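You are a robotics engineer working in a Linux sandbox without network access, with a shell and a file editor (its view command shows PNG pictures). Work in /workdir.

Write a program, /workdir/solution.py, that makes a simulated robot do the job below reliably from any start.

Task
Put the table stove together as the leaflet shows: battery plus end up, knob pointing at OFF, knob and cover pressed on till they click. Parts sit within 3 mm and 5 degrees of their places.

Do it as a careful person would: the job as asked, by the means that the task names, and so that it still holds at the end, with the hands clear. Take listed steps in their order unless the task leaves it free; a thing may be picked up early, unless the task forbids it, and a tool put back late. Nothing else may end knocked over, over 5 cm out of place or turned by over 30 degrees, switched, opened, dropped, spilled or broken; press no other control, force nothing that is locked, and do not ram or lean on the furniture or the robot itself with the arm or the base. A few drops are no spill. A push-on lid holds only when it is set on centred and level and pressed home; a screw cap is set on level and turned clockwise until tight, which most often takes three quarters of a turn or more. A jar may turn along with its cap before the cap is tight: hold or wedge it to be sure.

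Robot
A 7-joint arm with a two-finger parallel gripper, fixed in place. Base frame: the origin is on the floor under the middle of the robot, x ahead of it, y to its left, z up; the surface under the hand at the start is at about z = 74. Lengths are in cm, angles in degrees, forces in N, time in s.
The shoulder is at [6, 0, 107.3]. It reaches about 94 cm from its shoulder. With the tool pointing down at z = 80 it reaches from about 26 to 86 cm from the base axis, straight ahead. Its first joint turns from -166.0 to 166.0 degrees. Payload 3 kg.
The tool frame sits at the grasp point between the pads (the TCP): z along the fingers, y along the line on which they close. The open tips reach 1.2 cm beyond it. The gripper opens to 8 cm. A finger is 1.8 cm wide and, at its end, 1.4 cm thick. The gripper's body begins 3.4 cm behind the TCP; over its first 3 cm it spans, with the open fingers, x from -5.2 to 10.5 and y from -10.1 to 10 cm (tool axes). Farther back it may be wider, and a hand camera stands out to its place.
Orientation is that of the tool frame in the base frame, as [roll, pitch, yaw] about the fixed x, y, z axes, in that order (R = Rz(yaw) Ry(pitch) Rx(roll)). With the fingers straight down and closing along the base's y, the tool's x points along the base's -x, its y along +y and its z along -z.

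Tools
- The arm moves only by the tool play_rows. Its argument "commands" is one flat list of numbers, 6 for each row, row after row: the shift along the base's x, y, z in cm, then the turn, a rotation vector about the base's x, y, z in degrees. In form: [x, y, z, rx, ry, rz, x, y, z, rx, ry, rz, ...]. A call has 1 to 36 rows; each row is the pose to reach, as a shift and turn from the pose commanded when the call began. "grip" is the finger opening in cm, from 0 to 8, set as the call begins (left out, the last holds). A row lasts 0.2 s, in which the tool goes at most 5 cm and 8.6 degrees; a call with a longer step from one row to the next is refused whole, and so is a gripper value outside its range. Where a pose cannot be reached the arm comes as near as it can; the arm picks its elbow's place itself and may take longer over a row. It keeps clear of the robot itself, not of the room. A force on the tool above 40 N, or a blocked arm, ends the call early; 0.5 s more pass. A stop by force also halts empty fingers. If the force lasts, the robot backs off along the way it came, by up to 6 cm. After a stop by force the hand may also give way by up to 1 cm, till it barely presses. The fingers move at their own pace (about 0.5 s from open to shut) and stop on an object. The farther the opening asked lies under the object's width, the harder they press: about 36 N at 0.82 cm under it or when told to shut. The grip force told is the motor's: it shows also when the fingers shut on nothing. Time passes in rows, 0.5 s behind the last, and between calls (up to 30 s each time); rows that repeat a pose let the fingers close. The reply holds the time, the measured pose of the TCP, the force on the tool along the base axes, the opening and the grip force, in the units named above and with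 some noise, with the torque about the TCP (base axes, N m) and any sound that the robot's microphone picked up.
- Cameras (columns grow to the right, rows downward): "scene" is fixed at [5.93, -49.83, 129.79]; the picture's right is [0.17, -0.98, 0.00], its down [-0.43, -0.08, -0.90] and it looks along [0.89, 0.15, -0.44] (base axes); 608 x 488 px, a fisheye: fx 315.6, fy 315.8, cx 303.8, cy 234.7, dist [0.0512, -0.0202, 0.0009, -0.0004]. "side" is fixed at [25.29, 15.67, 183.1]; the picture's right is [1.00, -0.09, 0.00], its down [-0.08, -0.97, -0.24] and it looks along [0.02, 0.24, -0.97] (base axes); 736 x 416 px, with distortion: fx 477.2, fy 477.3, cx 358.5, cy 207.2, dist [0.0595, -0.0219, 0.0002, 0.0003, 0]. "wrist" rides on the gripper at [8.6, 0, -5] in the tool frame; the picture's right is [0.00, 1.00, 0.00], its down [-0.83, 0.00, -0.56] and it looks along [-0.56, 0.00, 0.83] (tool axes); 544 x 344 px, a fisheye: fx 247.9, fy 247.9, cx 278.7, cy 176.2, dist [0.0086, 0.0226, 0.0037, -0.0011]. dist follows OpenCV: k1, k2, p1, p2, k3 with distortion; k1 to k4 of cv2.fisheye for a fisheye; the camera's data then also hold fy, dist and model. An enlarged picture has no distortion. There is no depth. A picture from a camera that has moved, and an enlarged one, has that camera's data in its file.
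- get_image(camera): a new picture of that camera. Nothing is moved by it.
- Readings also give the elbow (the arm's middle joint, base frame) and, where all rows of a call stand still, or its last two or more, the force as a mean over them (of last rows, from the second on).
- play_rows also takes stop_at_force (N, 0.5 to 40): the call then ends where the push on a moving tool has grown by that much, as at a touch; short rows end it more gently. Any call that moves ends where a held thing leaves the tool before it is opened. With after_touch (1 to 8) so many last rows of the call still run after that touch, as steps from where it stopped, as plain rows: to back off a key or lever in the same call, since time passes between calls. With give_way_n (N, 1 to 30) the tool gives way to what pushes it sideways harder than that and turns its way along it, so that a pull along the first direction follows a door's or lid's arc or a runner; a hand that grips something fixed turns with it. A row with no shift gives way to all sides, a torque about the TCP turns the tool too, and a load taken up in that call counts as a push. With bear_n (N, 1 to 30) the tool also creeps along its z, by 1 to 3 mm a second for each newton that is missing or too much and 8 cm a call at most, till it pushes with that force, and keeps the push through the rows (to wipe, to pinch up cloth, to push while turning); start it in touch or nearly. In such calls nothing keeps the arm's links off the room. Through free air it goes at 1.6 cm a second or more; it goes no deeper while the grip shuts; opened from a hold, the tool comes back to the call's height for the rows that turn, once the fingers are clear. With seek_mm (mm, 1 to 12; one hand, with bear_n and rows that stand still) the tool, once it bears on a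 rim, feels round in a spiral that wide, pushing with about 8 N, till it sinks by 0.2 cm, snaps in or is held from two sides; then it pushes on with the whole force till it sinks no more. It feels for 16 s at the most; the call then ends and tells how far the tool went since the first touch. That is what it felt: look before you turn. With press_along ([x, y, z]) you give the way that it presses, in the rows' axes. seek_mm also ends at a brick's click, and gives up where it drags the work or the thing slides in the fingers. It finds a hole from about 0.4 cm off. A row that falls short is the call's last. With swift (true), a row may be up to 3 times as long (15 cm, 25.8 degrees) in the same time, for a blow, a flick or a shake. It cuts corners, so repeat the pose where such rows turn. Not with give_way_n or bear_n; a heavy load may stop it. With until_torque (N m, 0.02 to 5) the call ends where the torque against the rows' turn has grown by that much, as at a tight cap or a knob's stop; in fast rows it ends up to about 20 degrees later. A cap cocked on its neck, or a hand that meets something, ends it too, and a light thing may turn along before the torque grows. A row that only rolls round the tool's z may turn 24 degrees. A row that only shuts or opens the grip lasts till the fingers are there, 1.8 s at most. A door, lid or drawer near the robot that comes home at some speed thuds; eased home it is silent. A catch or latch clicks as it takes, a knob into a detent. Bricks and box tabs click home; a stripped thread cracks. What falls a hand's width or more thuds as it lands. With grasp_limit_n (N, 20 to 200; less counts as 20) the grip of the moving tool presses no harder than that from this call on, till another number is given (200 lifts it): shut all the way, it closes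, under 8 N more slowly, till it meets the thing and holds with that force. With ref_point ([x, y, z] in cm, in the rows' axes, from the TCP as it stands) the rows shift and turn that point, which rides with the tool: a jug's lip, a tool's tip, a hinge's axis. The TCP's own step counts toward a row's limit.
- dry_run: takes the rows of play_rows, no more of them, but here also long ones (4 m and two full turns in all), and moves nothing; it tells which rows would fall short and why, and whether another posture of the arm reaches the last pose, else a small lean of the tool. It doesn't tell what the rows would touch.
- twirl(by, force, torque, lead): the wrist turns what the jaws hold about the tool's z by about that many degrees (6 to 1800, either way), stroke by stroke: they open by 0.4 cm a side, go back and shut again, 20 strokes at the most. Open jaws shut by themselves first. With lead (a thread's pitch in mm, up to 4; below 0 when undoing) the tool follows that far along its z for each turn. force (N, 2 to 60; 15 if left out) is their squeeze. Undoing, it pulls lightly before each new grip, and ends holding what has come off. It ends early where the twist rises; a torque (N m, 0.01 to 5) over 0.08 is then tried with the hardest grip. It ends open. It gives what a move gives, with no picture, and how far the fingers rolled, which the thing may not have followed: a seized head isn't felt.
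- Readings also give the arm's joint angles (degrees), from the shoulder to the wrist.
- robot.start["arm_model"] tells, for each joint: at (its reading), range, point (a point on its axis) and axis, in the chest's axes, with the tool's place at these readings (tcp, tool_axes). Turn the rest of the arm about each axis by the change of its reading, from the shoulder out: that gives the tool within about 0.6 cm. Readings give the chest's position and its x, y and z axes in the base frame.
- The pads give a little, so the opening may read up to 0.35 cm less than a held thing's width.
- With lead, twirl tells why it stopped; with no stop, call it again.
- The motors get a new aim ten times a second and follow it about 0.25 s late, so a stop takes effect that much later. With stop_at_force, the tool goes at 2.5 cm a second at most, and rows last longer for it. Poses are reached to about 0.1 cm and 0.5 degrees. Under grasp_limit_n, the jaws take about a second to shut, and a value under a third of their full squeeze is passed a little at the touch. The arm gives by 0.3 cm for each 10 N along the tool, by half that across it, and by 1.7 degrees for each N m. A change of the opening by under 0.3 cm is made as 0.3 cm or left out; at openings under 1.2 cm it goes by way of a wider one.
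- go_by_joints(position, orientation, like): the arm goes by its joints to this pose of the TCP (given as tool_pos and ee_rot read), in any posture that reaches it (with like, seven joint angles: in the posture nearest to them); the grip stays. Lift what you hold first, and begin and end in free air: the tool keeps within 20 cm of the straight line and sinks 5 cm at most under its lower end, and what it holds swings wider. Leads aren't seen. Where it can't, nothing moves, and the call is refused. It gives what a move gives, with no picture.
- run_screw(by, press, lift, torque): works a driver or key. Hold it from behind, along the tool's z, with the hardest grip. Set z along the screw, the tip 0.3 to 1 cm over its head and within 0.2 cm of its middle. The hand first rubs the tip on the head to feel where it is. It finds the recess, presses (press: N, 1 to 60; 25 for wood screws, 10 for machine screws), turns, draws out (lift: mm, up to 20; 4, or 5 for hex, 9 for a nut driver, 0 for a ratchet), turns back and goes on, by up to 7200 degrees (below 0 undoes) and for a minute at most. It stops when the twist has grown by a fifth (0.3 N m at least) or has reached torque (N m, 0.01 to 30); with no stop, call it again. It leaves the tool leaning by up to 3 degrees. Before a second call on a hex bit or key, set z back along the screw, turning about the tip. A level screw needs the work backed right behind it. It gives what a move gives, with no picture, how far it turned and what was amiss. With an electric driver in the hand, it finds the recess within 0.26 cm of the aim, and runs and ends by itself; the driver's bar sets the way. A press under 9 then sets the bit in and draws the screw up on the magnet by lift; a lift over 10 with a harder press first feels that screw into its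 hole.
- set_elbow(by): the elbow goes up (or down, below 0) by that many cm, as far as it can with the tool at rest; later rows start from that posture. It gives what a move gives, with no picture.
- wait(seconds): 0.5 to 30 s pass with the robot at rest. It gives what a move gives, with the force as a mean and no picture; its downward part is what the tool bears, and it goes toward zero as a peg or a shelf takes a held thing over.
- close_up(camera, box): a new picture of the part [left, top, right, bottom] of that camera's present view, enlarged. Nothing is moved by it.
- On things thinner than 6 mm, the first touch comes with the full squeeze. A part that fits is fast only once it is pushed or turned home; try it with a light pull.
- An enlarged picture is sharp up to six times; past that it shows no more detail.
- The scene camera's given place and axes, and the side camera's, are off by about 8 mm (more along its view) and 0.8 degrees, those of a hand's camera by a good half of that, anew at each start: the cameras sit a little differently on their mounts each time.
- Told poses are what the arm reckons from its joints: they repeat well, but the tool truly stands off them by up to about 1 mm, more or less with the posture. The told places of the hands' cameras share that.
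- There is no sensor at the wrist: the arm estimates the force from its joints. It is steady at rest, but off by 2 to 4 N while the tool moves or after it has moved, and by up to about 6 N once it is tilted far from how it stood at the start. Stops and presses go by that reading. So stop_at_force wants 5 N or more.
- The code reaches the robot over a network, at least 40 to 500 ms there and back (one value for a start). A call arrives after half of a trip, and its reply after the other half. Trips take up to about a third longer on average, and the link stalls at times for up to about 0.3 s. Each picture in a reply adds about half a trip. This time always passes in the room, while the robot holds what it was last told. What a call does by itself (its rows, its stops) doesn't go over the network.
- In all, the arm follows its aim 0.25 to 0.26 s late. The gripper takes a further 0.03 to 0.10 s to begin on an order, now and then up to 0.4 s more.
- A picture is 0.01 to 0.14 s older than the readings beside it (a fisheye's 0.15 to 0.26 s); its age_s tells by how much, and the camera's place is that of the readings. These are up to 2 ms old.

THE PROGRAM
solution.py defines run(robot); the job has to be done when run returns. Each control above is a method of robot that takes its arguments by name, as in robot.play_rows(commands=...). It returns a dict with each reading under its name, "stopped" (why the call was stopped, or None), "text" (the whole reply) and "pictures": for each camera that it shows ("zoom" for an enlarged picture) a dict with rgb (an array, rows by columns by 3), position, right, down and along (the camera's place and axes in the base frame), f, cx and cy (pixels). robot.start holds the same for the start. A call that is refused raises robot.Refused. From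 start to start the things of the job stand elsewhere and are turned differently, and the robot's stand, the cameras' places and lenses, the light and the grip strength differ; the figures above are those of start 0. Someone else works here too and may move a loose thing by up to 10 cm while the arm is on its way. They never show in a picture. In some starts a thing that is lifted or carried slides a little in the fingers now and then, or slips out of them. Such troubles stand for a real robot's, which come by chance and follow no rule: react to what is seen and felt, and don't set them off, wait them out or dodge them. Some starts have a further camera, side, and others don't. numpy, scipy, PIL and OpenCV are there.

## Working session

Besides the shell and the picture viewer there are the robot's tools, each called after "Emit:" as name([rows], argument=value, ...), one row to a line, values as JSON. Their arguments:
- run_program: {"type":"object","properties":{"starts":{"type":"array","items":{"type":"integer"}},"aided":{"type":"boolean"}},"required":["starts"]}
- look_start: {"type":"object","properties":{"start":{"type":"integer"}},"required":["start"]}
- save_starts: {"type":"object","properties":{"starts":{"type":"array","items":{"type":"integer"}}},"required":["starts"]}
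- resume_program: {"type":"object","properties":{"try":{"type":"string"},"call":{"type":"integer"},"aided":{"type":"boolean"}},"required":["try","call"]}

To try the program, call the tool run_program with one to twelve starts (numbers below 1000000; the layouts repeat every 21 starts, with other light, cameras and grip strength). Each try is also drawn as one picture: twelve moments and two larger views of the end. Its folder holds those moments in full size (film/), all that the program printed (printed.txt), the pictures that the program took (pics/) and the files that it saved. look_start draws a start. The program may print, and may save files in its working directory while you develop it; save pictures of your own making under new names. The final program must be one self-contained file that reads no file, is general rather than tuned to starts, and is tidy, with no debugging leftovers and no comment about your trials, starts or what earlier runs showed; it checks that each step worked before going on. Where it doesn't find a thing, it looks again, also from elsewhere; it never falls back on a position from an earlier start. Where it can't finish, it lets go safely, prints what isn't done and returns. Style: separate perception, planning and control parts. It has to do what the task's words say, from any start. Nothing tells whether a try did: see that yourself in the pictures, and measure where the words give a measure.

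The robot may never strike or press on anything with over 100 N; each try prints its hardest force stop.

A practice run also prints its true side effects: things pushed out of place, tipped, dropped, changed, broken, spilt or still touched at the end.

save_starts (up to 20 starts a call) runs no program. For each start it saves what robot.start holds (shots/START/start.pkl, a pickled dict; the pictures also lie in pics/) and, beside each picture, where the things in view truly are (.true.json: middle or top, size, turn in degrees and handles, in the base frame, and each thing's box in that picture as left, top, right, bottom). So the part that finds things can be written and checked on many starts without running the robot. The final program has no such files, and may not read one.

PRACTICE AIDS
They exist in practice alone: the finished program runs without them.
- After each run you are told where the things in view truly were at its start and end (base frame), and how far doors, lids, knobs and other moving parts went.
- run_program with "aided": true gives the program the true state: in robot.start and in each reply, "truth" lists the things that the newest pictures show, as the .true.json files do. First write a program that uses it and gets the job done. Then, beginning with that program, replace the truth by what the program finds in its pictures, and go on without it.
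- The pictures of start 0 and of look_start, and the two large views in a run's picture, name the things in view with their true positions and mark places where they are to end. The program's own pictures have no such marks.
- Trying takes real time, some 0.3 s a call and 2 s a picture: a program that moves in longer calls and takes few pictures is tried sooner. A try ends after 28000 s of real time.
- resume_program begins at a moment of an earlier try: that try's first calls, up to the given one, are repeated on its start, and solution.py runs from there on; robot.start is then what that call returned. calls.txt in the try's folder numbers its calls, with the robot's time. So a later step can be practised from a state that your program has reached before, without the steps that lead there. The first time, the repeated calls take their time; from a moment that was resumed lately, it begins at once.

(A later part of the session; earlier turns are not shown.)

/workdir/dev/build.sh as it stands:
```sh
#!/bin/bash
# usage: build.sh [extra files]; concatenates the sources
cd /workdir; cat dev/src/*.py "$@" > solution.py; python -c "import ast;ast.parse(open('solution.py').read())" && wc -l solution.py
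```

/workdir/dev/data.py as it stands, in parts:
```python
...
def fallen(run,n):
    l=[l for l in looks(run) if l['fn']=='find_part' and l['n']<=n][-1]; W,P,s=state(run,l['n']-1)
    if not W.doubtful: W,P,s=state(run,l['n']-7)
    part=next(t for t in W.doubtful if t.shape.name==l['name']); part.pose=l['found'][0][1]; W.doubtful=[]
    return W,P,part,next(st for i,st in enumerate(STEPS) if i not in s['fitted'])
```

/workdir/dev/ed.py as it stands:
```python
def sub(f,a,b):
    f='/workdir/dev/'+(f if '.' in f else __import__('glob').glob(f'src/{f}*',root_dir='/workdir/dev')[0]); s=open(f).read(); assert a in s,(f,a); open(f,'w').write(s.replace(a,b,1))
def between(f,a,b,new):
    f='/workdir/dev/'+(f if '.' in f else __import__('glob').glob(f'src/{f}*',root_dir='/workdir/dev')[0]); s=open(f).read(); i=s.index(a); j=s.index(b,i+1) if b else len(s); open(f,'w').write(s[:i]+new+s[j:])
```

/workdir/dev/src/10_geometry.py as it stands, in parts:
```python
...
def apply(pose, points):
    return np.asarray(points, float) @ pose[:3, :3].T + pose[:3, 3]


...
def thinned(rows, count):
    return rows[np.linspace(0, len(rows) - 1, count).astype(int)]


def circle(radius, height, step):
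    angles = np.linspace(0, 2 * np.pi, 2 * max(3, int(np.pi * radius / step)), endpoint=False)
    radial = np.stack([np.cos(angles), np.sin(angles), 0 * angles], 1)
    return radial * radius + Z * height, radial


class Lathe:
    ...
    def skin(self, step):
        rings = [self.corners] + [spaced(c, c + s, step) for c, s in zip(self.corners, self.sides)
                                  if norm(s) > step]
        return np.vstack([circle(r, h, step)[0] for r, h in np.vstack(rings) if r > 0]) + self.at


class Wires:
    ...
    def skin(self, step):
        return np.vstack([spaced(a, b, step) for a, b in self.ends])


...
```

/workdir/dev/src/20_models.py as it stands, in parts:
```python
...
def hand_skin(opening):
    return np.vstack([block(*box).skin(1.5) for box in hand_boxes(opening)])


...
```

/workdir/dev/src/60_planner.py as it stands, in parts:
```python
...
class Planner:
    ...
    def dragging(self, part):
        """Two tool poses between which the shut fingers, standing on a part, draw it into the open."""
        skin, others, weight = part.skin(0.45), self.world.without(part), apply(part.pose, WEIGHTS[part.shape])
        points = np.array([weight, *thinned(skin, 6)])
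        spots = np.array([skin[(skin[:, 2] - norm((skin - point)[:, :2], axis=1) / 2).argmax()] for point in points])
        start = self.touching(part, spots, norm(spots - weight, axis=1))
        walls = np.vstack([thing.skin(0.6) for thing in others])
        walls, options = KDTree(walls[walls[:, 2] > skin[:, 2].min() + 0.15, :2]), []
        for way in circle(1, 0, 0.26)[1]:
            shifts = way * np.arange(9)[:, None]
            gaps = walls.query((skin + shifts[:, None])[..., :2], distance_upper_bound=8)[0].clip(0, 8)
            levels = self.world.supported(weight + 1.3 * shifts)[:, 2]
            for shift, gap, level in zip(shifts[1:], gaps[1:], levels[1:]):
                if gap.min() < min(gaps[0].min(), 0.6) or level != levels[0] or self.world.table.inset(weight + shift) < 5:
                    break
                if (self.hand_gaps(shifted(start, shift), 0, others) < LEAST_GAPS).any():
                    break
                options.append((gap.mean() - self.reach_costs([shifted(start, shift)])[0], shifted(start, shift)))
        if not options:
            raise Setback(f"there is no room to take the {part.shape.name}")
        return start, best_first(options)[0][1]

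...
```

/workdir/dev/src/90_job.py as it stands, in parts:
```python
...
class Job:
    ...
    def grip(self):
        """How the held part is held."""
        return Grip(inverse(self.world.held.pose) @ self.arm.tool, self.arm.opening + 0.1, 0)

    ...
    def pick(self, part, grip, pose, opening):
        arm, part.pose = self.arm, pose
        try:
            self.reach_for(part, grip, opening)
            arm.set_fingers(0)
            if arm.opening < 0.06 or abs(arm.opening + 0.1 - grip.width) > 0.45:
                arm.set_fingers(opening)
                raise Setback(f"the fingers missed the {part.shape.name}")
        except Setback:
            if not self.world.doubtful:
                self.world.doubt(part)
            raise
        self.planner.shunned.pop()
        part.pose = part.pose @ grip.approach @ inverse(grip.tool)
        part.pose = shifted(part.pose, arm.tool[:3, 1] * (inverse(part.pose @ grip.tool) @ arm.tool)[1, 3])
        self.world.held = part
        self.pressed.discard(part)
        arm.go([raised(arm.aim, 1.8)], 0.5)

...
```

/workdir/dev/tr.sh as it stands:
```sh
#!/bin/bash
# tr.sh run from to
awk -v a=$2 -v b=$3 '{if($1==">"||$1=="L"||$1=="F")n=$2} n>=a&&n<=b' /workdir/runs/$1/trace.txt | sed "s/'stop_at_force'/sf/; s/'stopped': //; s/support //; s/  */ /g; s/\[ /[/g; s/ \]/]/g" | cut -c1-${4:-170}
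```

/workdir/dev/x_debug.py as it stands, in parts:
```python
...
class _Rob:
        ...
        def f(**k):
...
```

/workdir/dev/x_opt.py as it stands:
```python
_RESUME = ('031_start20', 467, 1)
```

```bash
cd /workdir/dev && ./tr.sh 033_start20 516 546 130 | grep -v " L .*fit_base\|on_seats"; cat > t6.py <<'E'
from data import *
import sys
def top(W,part,marks=(),c=None,k=14):
    c=part.middle if c is None else c; im=np.full((420,420,3),255,np.uint8); f=lambda p:(int(210-(p[1]-c[1])*k),int(210-(p[0]-c[0])*k))
    for t in W.things:
        for p in t.skin(.45): cv2.circle(im,f(p),1,(0,0,255) if t is part else (0,int(np.clip((p[2]-74)*25,0,255)),0),-1)
    for T in marks:
        for p in apply(T,hand_skin(0.)): 
            if p[2]<82: cv2.circle(im,f(p),1,(255,0,0),-1)
    return im
if __name__=='__main__':
    I=[]
    for n in (484,516,545):
        W,P,part,step=fallen('033_start20',n); I.append(top(W,part,P.dragging(part)[:1]))
    cv2.imwrite('/workdir/tmp/top.png',np.hstack(I))
E
python t6.py
```

```text
 F 516 fin 10s 0.80 [17.4 50.6 74.3] 90; 0.76 [17.4 50.6 74.4] 92; 0.76 [17.4 50.6 74.4] 92; 0.76 [17.4 50.6 74.4] 92; {'name': 's
 T grasp 31.4s
 > 517 t=1238 n=22 [16.04 51.36 83.95] F [0.6 -0.2 -1.8] w 8.0 0.1 
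 > 518 t=1243 n=22 [15.8 50.85 83.94] F [1.5 0. -1.7] w 8.0 0.1 
 > 519 t=1245 n=6 [15.75 50.85 83.95] F [1.7 1. -2.2] w 8.0 0.2 
 L 523 look_at fin 0.92 [-0. -0.06 0.] [0. 0. -0.1] err [0.09 -0.14 0.07] yaw 148.0 tilt 90 90.0
 > 524 t=1251 n=4 {'grip': 0} [15.76 50.85 83.95] F [1.8 1. -2.2] w 0.0 19.6 
 > 525 t=1255 n=20 {sf: 8} [15.76 50.76 76.26] F [0.6 0.6 -0.7] w 0.0 20.5 
 > 526 t=1258 n=16 {sf: 5} [15.76 50.8 75.92] F [1.3 -0.6 0.3] w 0.0 20.0 {'row 10: FORCE; LINE'}
 > 527 t=1263 n=22 {sf: 20} [19.74 57.77 75.93] F [-0.1 0. 2.7] w 0.0 20.1 
 > 528 t=1264 n=1 {sf: 20} [19.74 57.77 75.93] F [-0.1 0.1 2.6] w 0.0 19.9 
 > 529 t=1267 n=11 [19.8 57.77 83.75] F [0.5 0.2 -1.9] w 0.0 20.1 
Trying again: the fin had to be drawn into the open.
 > 530 t=1269 n=7 [19.75 57.73 87.69] F [2. 0.8 -0.6] w 0.0 20.4 
 > 531 t=1271 n=5 [19.75 57.73 87.69] F [2. 0.8 -0.6] w 0.0 20.3 
 > 532 t=1273 n=4 {'grip': 8} [19.76 57.73 87.69] F [2. 0.9 -0.6] w 8.0 0.0 
 > 533 t=1278 n=22 [16.93 49.95 97.] F [1.4 -0.1 -0.8] w 8.0 0.1 
 > 534 t=1279 n=2 [16.92 49.96 96.97] F [1.5 -0.1 -0.8] w 8.0 0.1 
 > 537 t=1286 n=19 [12.42 54.6 96.92] F [1.6 -0.3 -1.5] w 8.0 0.1 
 F 539 fin 4s 0.95 [21.3 57.6 74.3] 90; 0.89 [21.3 57.5 74.4] 89; 0.44 [21.5 57.1 74.3] 90; 0.41 [21.4 57. 74.5] 92; {'name': 'sup
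 > 540 t=1297 n=21 [19.83 55.71 88.23] F [0.5 0.2 -1.6] w 8.0 0.1 
 > 543 t=1303 n=18 [18.3 56.96 88.19] F [1.8 -0.5 -0.3] w 8.0 0.1 
 F 545 fin 1s 0.89 [21.3 57.5 74.3] 90; 0.83 [21.3 57.5 74.3] 90; 0.83 [21.3 57.5 74.3] 90; 0.83 [21.3 57.5 74.3] 90; {'name': 'su
 G fin cost 5.7 w 7.4 open 8.0 roll -71 pitch -20 (5.2s)
 > 546 t=1316 n=22 [19.77 57.95 84.1] F [0.6 -0.1 -0.8] w 8.0 0.1 
```

View /workdir/tmp/top.png

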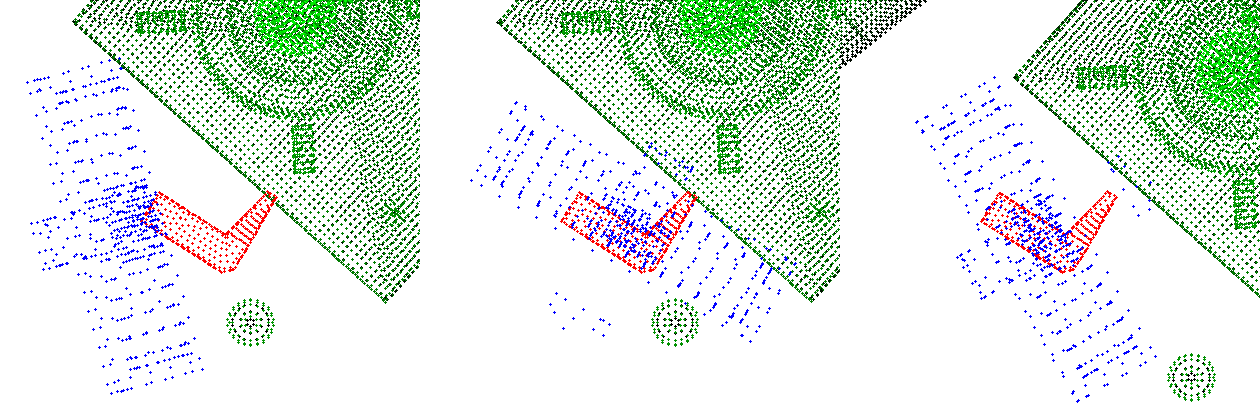

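```bash
cd /workdir/dev && python - <<'E'
from ed import *
sub('60','points = np.array([weight, *thinned(skin, 6)])','points = [weight, *(weight + thinned(skin, 6)) / 2]')
sub('90','''            if arm.opening < 0.06 or abs(arm.opening + 0.1 - grip.width) > 0.45:''','''            if arm.opening < 0.06 or abs(arm.opening + 0.1 - grip.width) > 0.45:''')
E
echo > x_opt.py; ./build.sh dev/x_debug.py dev/x_opt.py
```

```text
2482 solution.py
```

Emit:
run_program(starts=[42,45,47,60,61,62], aided=true)

```text
start 42: the program ran to its end; ended at 1116 s after 616 calls; force stops 0; side effects: none; picture: runs/034_start42/film.png
truly, at the start (base frame, cm): table stove middle [31.5, 39.6, 77.5], turned -52.0 degrees; igniter middle [40.1, 20.7, 76.2], turned 52.0 degrees; flame probe middle [63.6, 33.1, 76.4], turned -123.0 degrees; burner head middle [5.0, 50.9, 76.3], turned 6.0 degrees; flame ring middle [4.3, 68.2, 74.7], turned 175.0 degrees; centre cap middle [51.3, 7.6, 75.2], turned -39.0 degrees; drip pan middle [18.7, 63.3, 75.0], turned -43.0 degrees; support fin middle [54.7, 29.9, 78.7], turned 45.0 degrees; support fin middle [58.3, 26.3, 78.7], turned 45.0 degrees; support fin middle [61.8, 22.8, 78.7], turned 45.0 degrees; support fin middle [65.4, 19.3, 78.7], turned 45.0 degrees; battery middle [15.5, 83.0, 77.1], turned -170.0 degrees; battery cover middle [45.3, 18.4, 75.4], turned 140.0 degrees; stove knob middle [40.2, 13.5, 75.4], turned -111.0 degrees
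truly, at the end (base frame, cm): table stove middle [31.5, 39.6, 77.5], turned -52.0 degrees; igniter middle [29.8, 45.0, 81.6], turned 164.0 degrees; flame probe middle [32.0, 42.2, 81.8], turned -176.0 degrees; burner head middle [28.3, 41.6, 81.7], turned -61.0 degrees; flame ring middle [28.3, 41.5, 83.4], turned 141.0 degrees; centre cap middle [28.3, 41.6, 84.0], turned 14.0 degrees; drip pan middle [28.3, 41.6, 80.0], turned -110.0 degrees; support fin middle [35.7, 40.6, 82.7], turned -7.0 degrees; support fin middle [29.3, 49.0, 82.7], turned 83.0 degrees; support fin middle [20.9, 42.5, 82.7], turned 173.0 degrees; support fin middle [27.3, 34.2, 82.7], turned -98.0 degrees; battery middle [41.9, 33.5, 78.3], turned 168.0 degrees; battery cover middle [41.9, 33.5, 80.5], turned 133.0 degrees; stove knob middle [32.7, 26.4, 80.6], turned -52.0 degrees
The stove is put together.
VERDICT ok
real 1244s cpu 142s

start 45: the program ran to its end; ended at 1144 s after 551 calls; force stops 0; side effects: none; picture: runs/034_start45/film.png
truly, at the start (base frame, cm): table stove middle [37.8, 38.4, 77.5], turned -52.0 degrees; igniter middle [62.4, 14.3, 77.2], turned -31.0 degrees; flame probe middle [50.3, 6.2, 76.4], turned -41.0 degrees; burner head middle [15.9, 46.0, 76.3], turned -41.0 degrees; flame ring middle [9.3, 51.2, 74.7], turned 116.0 degrees; centre cap middle [68.7, 32.4, 75.2], turned -122.0 degrees; drip pan middle [17.7, 65.0, 75.0], turned 152.0 degrees; support fin middle [57.2, 28.1, 78.7], turned 45.0 degrees; support fin middle [60.7, 24.6, 78.7], turned 45.0 degrees; support fin middle [64.3, 21.1, 78.7], turned 45.0 degrees; support fin middle [67.8, 17.5, 78.7], turned 45.0 degrees; battery middle [1.6, 69.5, 77.1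], turned -173.0 degrees; battery cover middle [55.3, 4.2, 75.4], turned 131.0 degrees; stove knob middle [51.5, 13.0, 75.4], turned 119.0 degrees; parts stand middle [60.6, 20.9, 75.2], turned -45.0 degrees; leaflet middle [57.6, 57.8, 87.3], turned -46.0 degrees
truly, at the end (base frame, cm): table stove middle [37.8, 38.4, 77.5], turned -52.0 degrees; igniter middle [36.1, 43.7, 81.6], turned 7.0 degrees; flame probe middle [38.4, 41.0, 81.8], turned 102.0 degrees; burner head middle [34.6, 40.3, 81.7], turned -108.0 degrees; flame ring middle [34.7, 40.3, 83.4], turned 80.0 degrees; centre cap middle [34.7, 40.3, 84.0], turned 80.0 degrees; drip pan middle [34.6, 40.3, 80.0], turned 84.0 degrees; support fin middle [42.1, 39.4, 82.7], turned -6.0 degrees; support fin middle [35.5, 47.8, 82.7], turned 84.0 degrees; support fin middle [27.2, 41.2, 82.7], turned 174.0 degrees; support fin middle [33.7, 32.9, 82.7], turned -96.0 degrees; battery middle [48.3, 32.3, 78.3], turned 151.0 degrees; battery cover middle [48.3, 32.4, 80.5], turned -175.0 degrees; stove knob middle [39.2, 25.2, 80.6], turned -52.0 degrees
The stove is put together.
VERDICT ok
real 1264s cpu 117s

start 47: the program ran to its end; ended at 1035 s after 542 calls; force stops 0; side effects: none; picture: runs/034_start47/film.png
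truly, at the start (base frame, cm): table stove middle [46.9, 48.0, 77.5], turned -47.0 degrees; igniter middle [43.2, 29.2, 76.2], turned 3.0 degrees; flame probe middle [85.1, 29.9, 76.4], turned -88.0 degrees; burner head middle [20.1, 52.7, 76.3], turned -59.0 degrees; flame ring middle [8.0, 67.2, 74.7], turned -97.0 degrees; centre cap middle [65.3, 24.0, 76.2], turned -2.0 degrees; drip pan middle [29.1, 71.2, 75.0], turned 18.0 degrees; support fin middle [63.9, 36.5, 78.7], turned 52.0 degrees; support fin middle [67.8, 33.4, 78.7], turned 52.0 degrees; support fin middle [71.7, 30.3, 78.7], turned 52.0 degrees; support fin middle [75.6, 27.2, 78.7], turned 52.0 degrees; battery middle [31.3, 40.1, 77.1], turned -163.0 degrees; battery cover middle [67.2, 8.2, 75.4], turned -31.0 degrees; stove knob middle [51.6, 21.7, 75.4], turned 34.0 degrees
truly, at the end (base frame, cm): table stove middle [46.9, 48.0, 77.5], turned -47.0 degrees; igniter middle [44.8, 53.2, 81.6], turned 31.0 degrees; flame probe middle [47.2, 50.6, 81.8], turned 1.0 degrees; burner head middle [43.6, 49.7, 81.7], turned -135.0 degrees; flame ring middle [43.6, 49.7, 83.4], turned -128.0 degrees; centre cap middle [43.6, 49.7, 84.0], turned 12.0 degrees; drip pan middle [43.6, 49.7, 80.0], turned -29.0 degrees; support fin middle [51.0, 49.4, 82.7], turned -2.0 degrees; support fin middle [43.8, 57.2, 82.7], turned 88.0 degrees; support fin middle [36.1, 49.9, 82.7], turned 178.0 degrees; support fin middle [43.3, 42.2, 82.7], turned -92.0 degrees; battery middle [57.9, 42.9, 78.3], turned -119.0 degrees; battery cover middle [57.9, 42.9, 80.5], turned 28.0 degrees; stove knob middle [49.4, 35.0, 80.6], turned -46.0 degrees
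The stove is put together.
VERDICT ok
real 1165s cpu 112s

start 60: the program ran to its end; ended at 1012 s after 525 calls; force stops 0; side effects: none; picture: runs/034_start60/film.png
truly, at the start (base frame, cm): table stove middle [27.7, 44.1, 77.5], turned 134.0 degrees; igniter middle [46.2, 50.5, 76.2], turned -178.0 degrees; flame probe middle [56.6, 8.7, 76.4], turned 96.0 degrees; burner head middle [5.8, 55.9, 76.3], turned -26.0 degrees; flame ring middle [0.6, 67.2, 74.7], turned -79.0 degrees; centre cap middle [39.0, 29.0, 75.2], turned 3.0 degrees; drip pan middle [18.6, 78.4, 75.0], turned -32.0 degrees; support fin middle [50.6, 36.4, 78.7], turned 46.0 degrees; support fin middle [54.2, 33.0, 78.7], turned 46.0 degrees; support fin middle [57.8, 29.5, 78.7], turned 46.0 degrees; support fin middle [61.4, 26.1, 78.7], turned 46.0 degrees; battery middle [-6.5, 62.4, 77.1], turned 90.0 degrees; battery cover middle [43.3, 14.8, 75.4], turned -19.0 degrees; stove knob middle [37.1, 22.5, 75.4], turned -151.0 degrees; parts stand middle [54.1, 29.3, 75.2], turned -44.0 degrees
truly, at the end (base frame, cm): table stove middle [27.7, 44.1, 77.5], turned 134.0 degrees; igniter middle [29.9, 39.0, 81.6], turned -135.0 degrees; flame probe middle [27.5, 41.5, 81.8], turned -130.0 degrees; burner head middle [31.0, 42.6, 81.7], turned -86.0 degrees; flame ring middle [31.0, 42.5, 83.4], turned -79.0 degrees; centre cap middle [31.0, 42.5, 84.0], turned 93.0 degrees; drip pan middle [31.1, 42.5, 80.0], turned -109.0 degrees; support fin middle [23.6, 42.6, 82.7], turned 179.0 degrees; support fin middle [31.0, 35.1, 82.7], turned -91.0 degrees; support fin middle [38.5, 42.5, 82.7], turned 0.0 degrees; support fin middle [31.1, 50.1, 82.7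], turned 89.0 degrees; battery middle [16.7, 49.0, 78.3], turned 60.0 degrees; battery cover middle [16.6, 49.0, 80.5], turned 26.0 degrees; stove knob middle [24.9, 57.1, 80.6], turned 135.0 degrees
The stove is put together.
VERDICT ok
real 1158s cpu 117s

start 61: the program ran to its end; ended at 1368 s after 685 calls; force stops 0; side effects: none; picture: runs/034_start61/film.png
truly, at the start (base frame, cm): table stove middle [43.7, 43.9, 77.5], turned -32.0 degrees; igniter middle [77.3, 38.0, 76.2], turned 92.0 degrees; flame probe middle [83.4, 18.2, 76.4], turned 11.0 degrees; burner head middle [8.9, 75.7, 76.3], turned -121.0 degrees; flame ring middle [10.7, 61.1, 74.7], turned 127.0 degrees; centre cap middle [73.5, 39.5, 75.2], turned -138.0 degrees; drip pan middle [27.7, 68.5, 75.0], turned -33.0 degrees; support fin middle [65.2, 34.8, 78.7], turned 45.0 degrees; support fin middle [68.7, 31.3, 78.7], turned 45.0 degrees; support fin middle [72.3, 27.7, 78.7], turned 45.0 degrees; support fin middle [75.8, 24.2, 78.7], turned 45.0 degrees; battery middle [25.3, 86.6, 77.1], turned -77.0 degrees; battery cover middle [63.9, 15.1, 75.4], turned 64.0 degrees; stove knob middle [53.4, 22.6, 75.4], turned -144.0 degrees; parts stand middle [68.6, 27.6, 75.2], turned -45.0 degrees
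truly, at the end (base frame, cm): table stove middle [43.7, 43.9, 77.5], turned -32.0 degrees; igniter middle [40.3, 48.5, 81.6], turned -45.0 degrees; flame probe middle [43.4, 46.5, 81.8], turned 51.0 degrees; burner head middle [40.1, 44.7, 81.7], turned -159.0 degrees; flame ring middle [40.1, 44.7, 83.4], turned 94.0 degrees; centre cap middle [40.1, 44.8, 84.0], turned 84.0 degrees; drip pan middle [40.1, 44.7, 80.0], turned -78.0 degrees; support fin middle [47.4, 46.3, 82.7], turned 12.0 degrees; support fin middle [38.5, 52.0, 82.7], turned 103.0 degrees; support fin middle [32.8, 43.0, 82.7], turned -168.0 degrees; support fin middle [41.7, 37.4, 82.7], turned -78.0 degrees; battery middle [55.6, 41.8, 78.3], turned 45.0 degrees; battery cover middle [55.6, 41.7, 80.5], turned 136.0 degrees; stove knob middle [49.4, 31.9, 80.6], turned -33.0 degrees
The stove is put together.
VERDICT ok
real 1444s cpu 145s

start 62: the program ran to its end; ended at 1243 s after 628 calls; force stops 0; side effects: none; picture: runs/034_start62/film.png
truly, at the start (base frame, cm): table stove middle [29.9, 40.8, 77.5], turned -132.0 degrees; igniter middle [27.4, 17.1, 76.2], turned 5.0 degrees; flame probe middle [39.2, 10.7, 76.4], turned -136.0 degrees; burner head middle [5.7, 55.1, 76.3], turned -18.0 degrees; flame ring middle [-4.9, 79.5, 74.7], turned 77.0 degrees; centre cap middle [44.0, 12.6, 75.2], turned -33.0 degrees; drip pan middle [14.2, 66.3, 75.0], turned 44.0 degrees; support fin middle [44.8, 30.6, 78.7], turned 45.0 degrees; support fin middle [48.4, 27.1, 78.7], turned 45.0 degrees; support fin middle [51.9, 23.6, 78.7], turned 45.0 degrees; support fin middle [55.4, 20.0, 78.7], turned 45.0 degrees; battery middle [9.3, 47.4, 77.1],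 turned 61.0 degrees; battery cover middle [50.9, 3.5, 75.4], turned -102.0 degrees; stove knob middle [38.4, 17.3, 75.4], turned -137.0 degrees; parts stand middle [48.2, 23.4, 75.2], turned -45.0 degrees
truly, at the end (base frame, cm): table stove middle [29.9, 40.8, 77.5], turned -132.0 degrees; igniter middle [34.9, 43.3, 81.6], turned 125.0 degrees; flame probe middle [32.5, 40.7, 81.8], turned 47.0 degrees; burner head middle [31.3, 44.3, 81.7], turned 29.0 degrees; flame ring middle [31.3, 44.2, 83.4], turned 65.0 degrees; centre cap middle [31.3, 44.3, 84.0], turned -29.0 degrees; drip pan middle [31.2, 44.3, 80.0], turned 93.0 degrees; support fin middle [31.7, 36.8, 82.7], turned -87.0 degrees; support fin middle [38.7, 44.7, 82.7], turned 3.0 degrees; support fin middle [30.9, 51.7, 82.7], turned 94.0 degrees; support fin middle [23.8, 43.8, 82.7], turned -176.0 degrees; battery middle [25.8, 29.4, 78.3], turned 20.0 degrees; battery cover middle [25.8, 29.4, 80.5], turned -68.0 degrees; stove knob middle [17.1, 37.1, 80.6], turned -132.0 degrees; parts stand middle [48.2, 23.4, 75.2], turned -45.0 degrees
The stove is put together.
VERDICT ok
real 1354s cpu 193s
```

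```bash
cd /workdir/dev; ./sm.sh 034
```

```text
== 034_start42: F42 0.45 0°; F51 0.69 0°; 204 ring SLIP; F213 0.83 0°; F219 0.87 0°; G217 ring w5.8 p-0; 227 ring gone; F236 0.89 0°; F242 0.88 0°; G240 ring w5.8 p0; G280 cap w2.4 p-0; 
 VERDICT ok;
== 034_start45: 
 VERDICT ok;
== 034_start47: 
 VERDICT ok;
== 034_start60: 
 VERDICT ok;
== 034_start61: 99 probe SLIP; F114 0.67 0°; F121 0.84 0°; G119 probe w1.2 p20; G160 head w5.4 p-0; 181 head SLIP; F190 0.78 0°; F196 0.67 0°; G194 head w5.4 p-0; G235 pan w0.3 p10; 287 ring SLIP; F296 0.86 0°; F303 0.86 0°; G301 ring w5.8 p-0; G340 cap w2.4 p0; 512 fin SLIP; G519 fin w6.6 p0; G562 battery w3.3 p-40; 
 VERDICT ok;
== 034_start62: F51 0.35 2°; F62 0.78 0°; 253 cap SLIP; F263 0.49 88°; F271 0.42 90°; F280 0.40 90°; G278 cap w2.4 p-34; F316 0.61 59°; F322 0.68 59°; G320 cap w2.4 p-39; G360 fin w6.6 p-0; G398 fin w6.6 p-0; G434 fin w6.6 p0; G472 fin w6.6 p0; G509 battery w3.3 p-20; 
 VERDICT ok;
```

Emit:
run_program(starts=[43,44,46,48,49,50,51], aided=true)

```text
start 43: the program ran to its end; ended at 1162 s after 664 calls; force stops 0; side effects: none; picture: runs/035_start43/film.png
truly, at the start (base frame, cm): table stove middle [48.5, 54.1, 77.5], turned -46.0 degrees; igniter middle [70.2, 49.9, 76.2], turned 173.0 degrees; flame probe middle [73.6, 17.7, 76.4], turned 160.0 degrees; burner head middle [40.2, 37.6, 76.3], turned 137.0 degrees; flame ring middle [16.0, 85.2, 74.7], turned -103.0 degrees; centre cap middle [51.1, 28.5, 75.2], turned 14.0 degrees; drip pan middle [25.4, 73.8, 75.0], turned -126.0 degrees; support fin middle [68.3, 41.5, 78.7], turned 44.0 degrees; support fin middle [71.8, 37.9, 78.7], turned 44.0 degrees; support fin middle [75.2, 34.3, 78.7], turned 44.0 degrees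; support fin middle [78.7, 30.7, 78.7], turned 44.0 degrees; battery middle [8.1, 65.5, 77.1], turned -64.0 degrees; battery cover middle [64.7, 13.3, 75.4], turned 84.0 degrees; stove knob middle [54.1, 23.3, 75.4], turned -61.0 degrees
truly, at the end (base frame, cm): table stove middle [48.5, 54.1, 77.5], turned -46.0 degrees; igniter middle [46.3, 59.2, 81.6], turned 97.0 degrees; flame probe middle [48.7, 56.8, 81.8], turned -177.0 degrees; burner head middle [45.1, 55.6, 81.7], turned 153.0 degrees; flame ring middle [45.1, 55.7, 83.4], turned -90.0 degrees; centre cap middle [45.1, 55.6, 84.0], turned 28.0 degrees; drip pan middle [45.1, 55.7, 80.0], turned -172.0 degrees; support fin middle [52.7, 55.5, 82.7], turned 0.0 degrees; support fin middle [45.2, 63.2, 82.7], turned 88.0 degrees; support fin middle [37.7, 55.8, 82.7], turned 179.0 degrees; support fin middle [45.0, 48.2, 82.7], turned -90.0 degrees; battery middle [59.6, 49.1, 78.3], turned -68.0 degrees; battery cover middle [59.5, 49.2, 80.5], turned 144.0 degrees; stove knob middle [51.2, 41.1, 80.6], turned -46.0 degrees
The stove is put together.
VERDICT ok
real 1229s cpu 128s

start 44: the program ran to its end; ended at 983 s after 547 calls; force stops 0; side effects: none; picture: runs/035_start44/film.png
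truly, at the start (base frame, cm): table stove middle [38.0, 38.0, 77.5], turned -45.0 degrees; igniter middle [48.2, 12.6, 76.2], turned -118.0 degrees; flame probe middle [55.0, 44.0, 76.4], turned -125.0 degrees; burner head middle [14.8, 47.8, 76.3], turned 19.0 degrees; flame ring middle [3.9, 54.4, 74.7], turned 163.0 degrees; centre cap middle [73.7, 13.4, 75.2], turned 55.0 degrees; drip pan middle [24.7, 59.2, 75.0], turned -45.0 degrees; support fin middle [57.4, 26.9, 78.7], turned 44.0 degrees; support fin middle [60.9, 23.3, 78.7], turned 44.0 degrees; support fin middle [64.3, 19.8, 78.7], turned 44.0 degrees; support fin middle [67.8, 16.2, 78.7], turned 44.0 degrees; battery middle [22.0, 73.9, 77.1], turned -98.0 degrees; battery cover middle [54.7, 8.7, 75.4], turned -141.0 degrees; stove knob middle [43.5, 16.1, 75.4], turned -2.0 degrees; parts stand middle [60.7, 19.7, 75.2], turned -46.0 degrees
truly, at the end (base frame, cm): table stove middle [38.0, 38.0, 77.5], turned -45.0 degrees; igniter middle [35.7, 43.2, 81.6], turned -58.0 degrees; flame probe middle [38.2, 40.7, 81.8], turned -170.0 degrees; burner head middle [34.7, 39.6, 81.7], turned -26.0 degrees; flame ring middle [34.7, 39.7, 83.4], turned 133.0 degrees; centre cap middle [34.7, 39.7, 84.0], turned -4.0 degrees; drip pan middle [34.7, 39.6, 80.0], turned -90.0 degrees; support fin middle [42.2, 39.6, 82.7], turned 0.0 degrees; support fin middle [34.6, 47.1, 82.7], turned 90.0 degrees; support fin middle [27.2, 39.6, 82.7], turned 180.0 degrees; support fin middle [34.6, 32.2, 82.7], turned -90.0 degrees; battery middle [49.2, 33.3, 78.3], turned -112.0 degrees; battery cover middle [49.1, 33.3, 80.5], turned -81.0 degrees; stove knob middle [40.9, 25.1, 80.6], turned -45.0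 degrees
The stove is put together.
VERDICT ok
real 1099s cpu 109s

start 46: the program ran to its end; ended at 1121 s after 549 calls; force stops 0; side effects: none; picture: runs/035_start46/film.png
truly, at the start (base frame, cm): table stove middle [38.5, 36.9, 77.5], turned -45.0 degrees; igniter middle [47.7, 4.9, 76.2], turned -174.0 degrees; flame probe middle [64.5, 5.7, 76.4], turned 19.0 degrees; burner head middle [15.0, 41.5, 76.3], turned 121.0 degrees; flame ring middle [7.2, 53.0, 74.7], turned 117.0 degrees; centre cap middle [70.9, 10.1, 75.2], turned -60.0 degrees; drip pan middle [20.5, 63.5, 75.0], turned 25.0 degrees; support fin middle [56.0, 27.3, 78.7], turned 45.0 degrees; support fin middle [59.5, 23.7, 78.7], turned 45.0 degrees; support fin middle [63.0, 20.1, 78.7], turned 45.0 degrees; support fin middle [66.5, 16.6, 78.7], turned 45.0 degrees; battery middle [-0.2, 63.5, 77.1], turned 108.0 degrees; battery cover middle [55.1, 2.2, 75.4], turned 162.0 degrees; stove knob middle [48.4, 11.4, 75.4], turned -167.0 degrees; parts stand middle [59.3, 20.0, 75.2], turned -45.0 degrees
truly, at the end (base frame, cm): table stove middle [38.5, 36.9, 77.5], turned -45.0 degrees; igniter middle [36.1, 42.0, 81.6], turned -114.0 degrees; flame probe middle [38.6, 39.5, 81.8], turned -26.0 degrees; burner head middle [35.0, 38.4, 81.7], turned 62.0 degrees; flame ring middle [35.1, 38.4, 83.4], turned 87.0 degrees; centre cap middle [35.1, 38.4, 84.0], turned -90.0 degrees; drip pan middle [35.1, 38.5, 80.0], turned -35.0 degrees; support fin middle [42.6, 38.4, 82.7], turned 0.0 degrees; support fin middle [35.0, 46.0, 82.7], turned 90.0 degrees; support fin middle [27.6, 38.4, 82.7], turned 180.0 degrees; support fin middle [35.1, 31.0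, 82.7], turned -90.0 degrees; battery middle [49.6, 32.2, 78.3], turned 78.0 degrees; battery cover middle [49.6, 32.2, 80.5], turned -138.0 degrees; stove knob middle [41.4, 24.0, 80.6], turned -45.0 degrees
The stove is put together.
VERDICT ok
real 1200s cpu 127s

start 48: the program ran to its end; ended at 1126 s after 572 calls; force stops 0; side effects: none; picture: runs/035_start48/film.png
truly, at the start (base frame, cm): table stove middle [41.6, 42.7, 77.5], turned -47.0 degrees; igniter middle [42.3, 19.3, 76.2], turned -123.0 degrees; flame probe middle [70.1, 9.9, 76.4], turned 58.0 degrees; burner head middle [22.9, 56.3, 76.3], turned 2.0 degrees; flame ring middle [12.0, 63.0, 74.7], turned -118.0 degrees; centre cap middle [65.0, 41.4, 75.2], turned -50.0 degrees; drip pan middle [29.7, 71.1, 75.0], turned -38.0 degrees; support fin middle [61.7, 31.3, 78.7], turned 45.0 degrees; support fin middle [65.2, 27.7, 78.7], turned 45.0 degrees; support fin middle [68.7, 24.2, 78.7], turned 45.0 degrees; support fin middle [72.3, 20.6, 78.7], turned 45.0 degrees; battery middle [10.0, 75.4, 77.1], turned 107.0 degrees; battery cover middle [58.6, 3.7, 75.4], turned 136.0 degrees; stove knob middle [51.3, 13.9, 75.4], turned 145.0 degrees; parts stand middle [65.1, 24.0, 75.2], turned -45.0 degrees
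truly, at the end (base frame, cm): table stove middle [36.1, 40.9, 77.5], turned -47.0 degrees; igniter middle [33.9, 46.1, 81.6], turned -111.0 degrees; flame probe middle [36.3, 43.6, 81.8], turned 11.0 degrees; burner head middle [32.7, 42.5, 81.7], turned -61.0 degrees; flame ring middle [32.8, 42.6, 83.4], turned -151.0 degrees; centre cap middle [32.8, 42.6, 84.0], turned -24.0 degrees; drip pan middle [32.7, 42.5, 80.0], turned -100.0 degrees; support fin middle [40.2, 42.3, 82.7], turned -2.0 degrees; support fin middle [33.0, 50.0, 82.7], turned 89.0 degrees; support fin middle [25.2, 42.8, 82.7], turned 177.0 degrees; support fin middle [32.4, 35.1, 82.7], turned -92.0 degrees; battery middle [47.0, 35.7, 78.3], turned 90.0 degrees; battery cover middle [47.0, 35.8, 80.5], turned -167.0 degrees; stove knob middle [38.5, 27.9, 80.6], turned -47.0 degrees
The stove is put together.
VERDICT ok
real 1256s cpu 125s

start 49: the program ran to its end; ended at 1270 s after 548 calls; force stops 0; side effects: none; picture: runs/035_start49/film.png
truly, at the start (base frame, cm): table stove middle [47.8, -0.6, 77.5], turned -3.0 degrees; igniter middle [37.9, -41.6, 76.2], turned -152.0 degrees; flame probe middle [39.7, -32.1, 76.4], turned -164.0 degrees; burner head middle [40.3, 44.1, 76.3], turned 111.0 degrees; flame ring middle [49.9, 42.2, 74.7], turned -53.0 degrees; centre cap middle [55.7, -41.2, 75.2], turned -48.0 degrees; drip pan middle [56.6, 27.3, 75.0], turned -101.0 degrees; support fin middle [56.3, -18.2, 78.7], turned 1.0 degrees; support fin middle [56.4, -23.1, 78.7], turned 1.0 degrees; support fin middle [56.5, -28.1, 78.7], turned 1.0 degrees; support fin middle [56.6, -33.1, 78.7], turned 1.0 degrees; battery middle [34.8, 16.5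, 77.1], turned -30.0 degrees; battery cover middle [31.4, -27.3, 75.4], turned 138.0 degrees; stove knob middle [41.3, -18.8, 75.4], turned 87.0 degrees; parts stand middle [53.8, -25.7, 75.2], turned -89.0 degrees
truly, at the end (base frame, cm): table stove middle [47.8, -0.6, 77.5], turned -3.0 degrees; igniter middle [42.6, 1.7, 81.6], turned -140.0 degrees; flame probe middle [46.2, 1.5, 81.8], turned -107.0 degrees; burner head middle [44.3, -1.7, 81.7], turned -43.0 degrees; flame ring middle [44.2, -1.7, 83.4], turned -116.0 degrees; centre cap middle [44.3, -1.7, 84.0], turned 9.0 degrees; drip pan middle [44.2, -1.7, 80.0], turned -61.0 degrees; support fin middle [49.8, 3.3, 82.7], turned 41.0 degrees; support fin middle [39.2, 3.8, 82.7], turned 132.0 degrees; support fin middle [38.7, -6.7, 82.7], turned -138.0 degrees; support fin middle [49.2, -7.3, 82.7], turned -48.0 degrees; battery middle [59.2, 3.3, 78.3], turned -63.0 degrees; battery cover middle [59.2, 3.3, 80.5], turned -150.0 degrees; stove knob middle [58.6, -8.3, 80.6], turned -3.0 degrees
The stove is put together.
VERDICT ok
real 1291s cpu 105s

start 50: the program ran to its end; ended at 1155 s after 641 calls; force stops 0; side effects: none; picture: runs/035_start50/film.png
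truly, at the start (base frame, cm): table stove middle [53.0, 8.2, 77.5], turned -93.0 degrees; igniter middle [63.7, -19.7, 76.2], turned 63.0 degrees; flame probe middle [33.6, -29.5, 76.4], turned -97.0 degrees; burner head middle [47.0, 52.8, 76.3], turned -61.0 degrees; flame ring middle [59.2, 39.7, 74.7], turned 94.0 degrees; centre cap middle [41.3, -10.3, 75.2], turned 179.0 degrees; drip pan middle [44.6, 36.4, 75.0], turned 99.0 degrees; support fin middle [55.7, -11.5, 78.7], turned 0.0 degrees; support fin middle [55.7, -16.5, 78.7], turned 0.0 degrees; support fin middle [55.7, -21.5, 78.7], turned 0.0 degrees; support fin middle [55.7, -26.5, 78.7], turned 0.0 degrees; battery middle [64.7, 31.3, 77.1], turned -86.0 degrees; battery cover middle [39.0, -25.7, 75.4], turned 12.0 degrees; stove knob middle [33.9, -18.2, 75.4], turned 29.0 degrees; parts stand middle [53.0, -19.0, 75.2], turned -90.0 degrees
truly, at the end (base frame, cm): table stove middle [45.4, 11.2, 77.5], turned -92.0 degrees; igniter middle [47.6, 16.4, 81.6], turned 104.0 degrees; flame probe middle [47.4, 12.9, 81.8], turned -128.0 degrees; burner head middle [44.2, 14.8, 81.7], turned -115.0 degrees; flame ring middle [44.1, 14.8, 83.4], turned 54.0 degrees; centre cap middle [44.2, 14.8, 84.1], turned -93.0 degrees; drip pan middle [44.2, 14.8, 80.0], turned 9.0 degrees; support fin middle [49.3, 9.3, 82.7], turned -46.0 degrees; support fin middle [49.6, 19.9, 82.7], turned 42.0 degrees; support fin middle [39.1, 20.2, 82.7], turned 131.0 degrees; support fin middle [38.7, 9.6, 82.7], turned -138.0 degrees; battery middle [49.5, -0.1, 78.3], turned -134.0 degrees; battery cover middle [49.5, -0.1, 80.5], turned 84.0 degrees; stove knob middle [37.9, 0.3, 80.6], turned -93.0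 degrees
The stove is put together.
VERDICT ok
real 1321s cpu 123s

start 51: the program ran to its end; ended at 5645 s after 2063 calls; force stops 0; side effects: none; picture: runs/035_start51/film.png
truly, at the start (base frame, cm): table stove middle [30.0, 42.7, 77.5], turned -44.0 degrees; igniter middle [45.4, 24.0, 76.2], turned -27.0 degrees; flame probe middle [55.2, 33.2, 77.4], turned -46.0 degrees; burner head middle [21.1, 66.4, 76.3], turned 66.0 degrees; flame ring middle [2.3, 53.6, 74.7], turned 85.0 degrees; centre cap middle [51.4, 8.2, 75.2], turned -118.0 degrees; drip pan middle [14.1, 78.4, 75.0], turned 38.0 degrees; support fin middle [53.2, 35.4, 78.7], turned 47.0 degrees; support fin middle [56.9, 32.0, 78.7], turned 47.0 degrees; support fin middle [60.6, 28.6, 78.7], turned 47.0 degrees; support fin middle [64.2, 25.2, 78.7], turned 47.0 degrees; battery middle [-2.2, 64.5, 77.1], turned 88.0 degrees; battery cover middle [49.0, 15.2, 75.4], turned 39.0 degrees; stove knob middle [39.8, 18.1, 75.4], turned 151.0 degrees; leaflet middle [53.7, 66.4, 87.3], turned -50.0 degrees; parts stand middle [56.9, 28.3, 75.2], turned -43.0 degrees
truly, at the end (base frame, cm): table stove middle [30.0, 42.7, 77.5], turned -44.0 degrees; igniter middle [27.7, 47.8, 81.6], turned 18.0 degrees; flame probe middle [30.2, 45.4, 81.8], turned -116.0 degrees; burner head middle [26.6, 44.2, 81.7], turned 37.0 degrees; flame ring middle [26.6, 44.3, 83.4], turned 62.0 degrees; centre cap middle [26.6, 44.3, 84.0], turned -102.0 degrees; drip pan middle [26.6, 44.3, 80.0], turned -18.0 degrees; support fin middle [34.1, 44.3, 82.7], turned 1.0 degrees; support fin middle [53.1, 32.6, 76.2], turned 51.0 degrees; support fin middle [60.6, 28.6,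 78.7], turned 47.0 degrees; support fin middle [64.2, 25.2, 78.7], turned 47.0 degrees; battery middle [-2.2, 64.5, 77.1], turned 88.0 degrees; battery cover middle [49.0, 15.2, 75.4], turned 39.0 degrees; stove knob middle [39.8, 18.1, 75.4], turned 151.0 degrees
Not finished: the support fin could not be fitted. Not fitted: support fin, support fin, support fin, battery, battery cover, knob.
VERDICT ['support fin 10.66 0', 'support fin 15.05 0', 'support fin 10.62 0', 'battery 50.79 0', 'battery cover 24.75 0', 'knob 14.45 15']
real 6214s cpu 2695s
```

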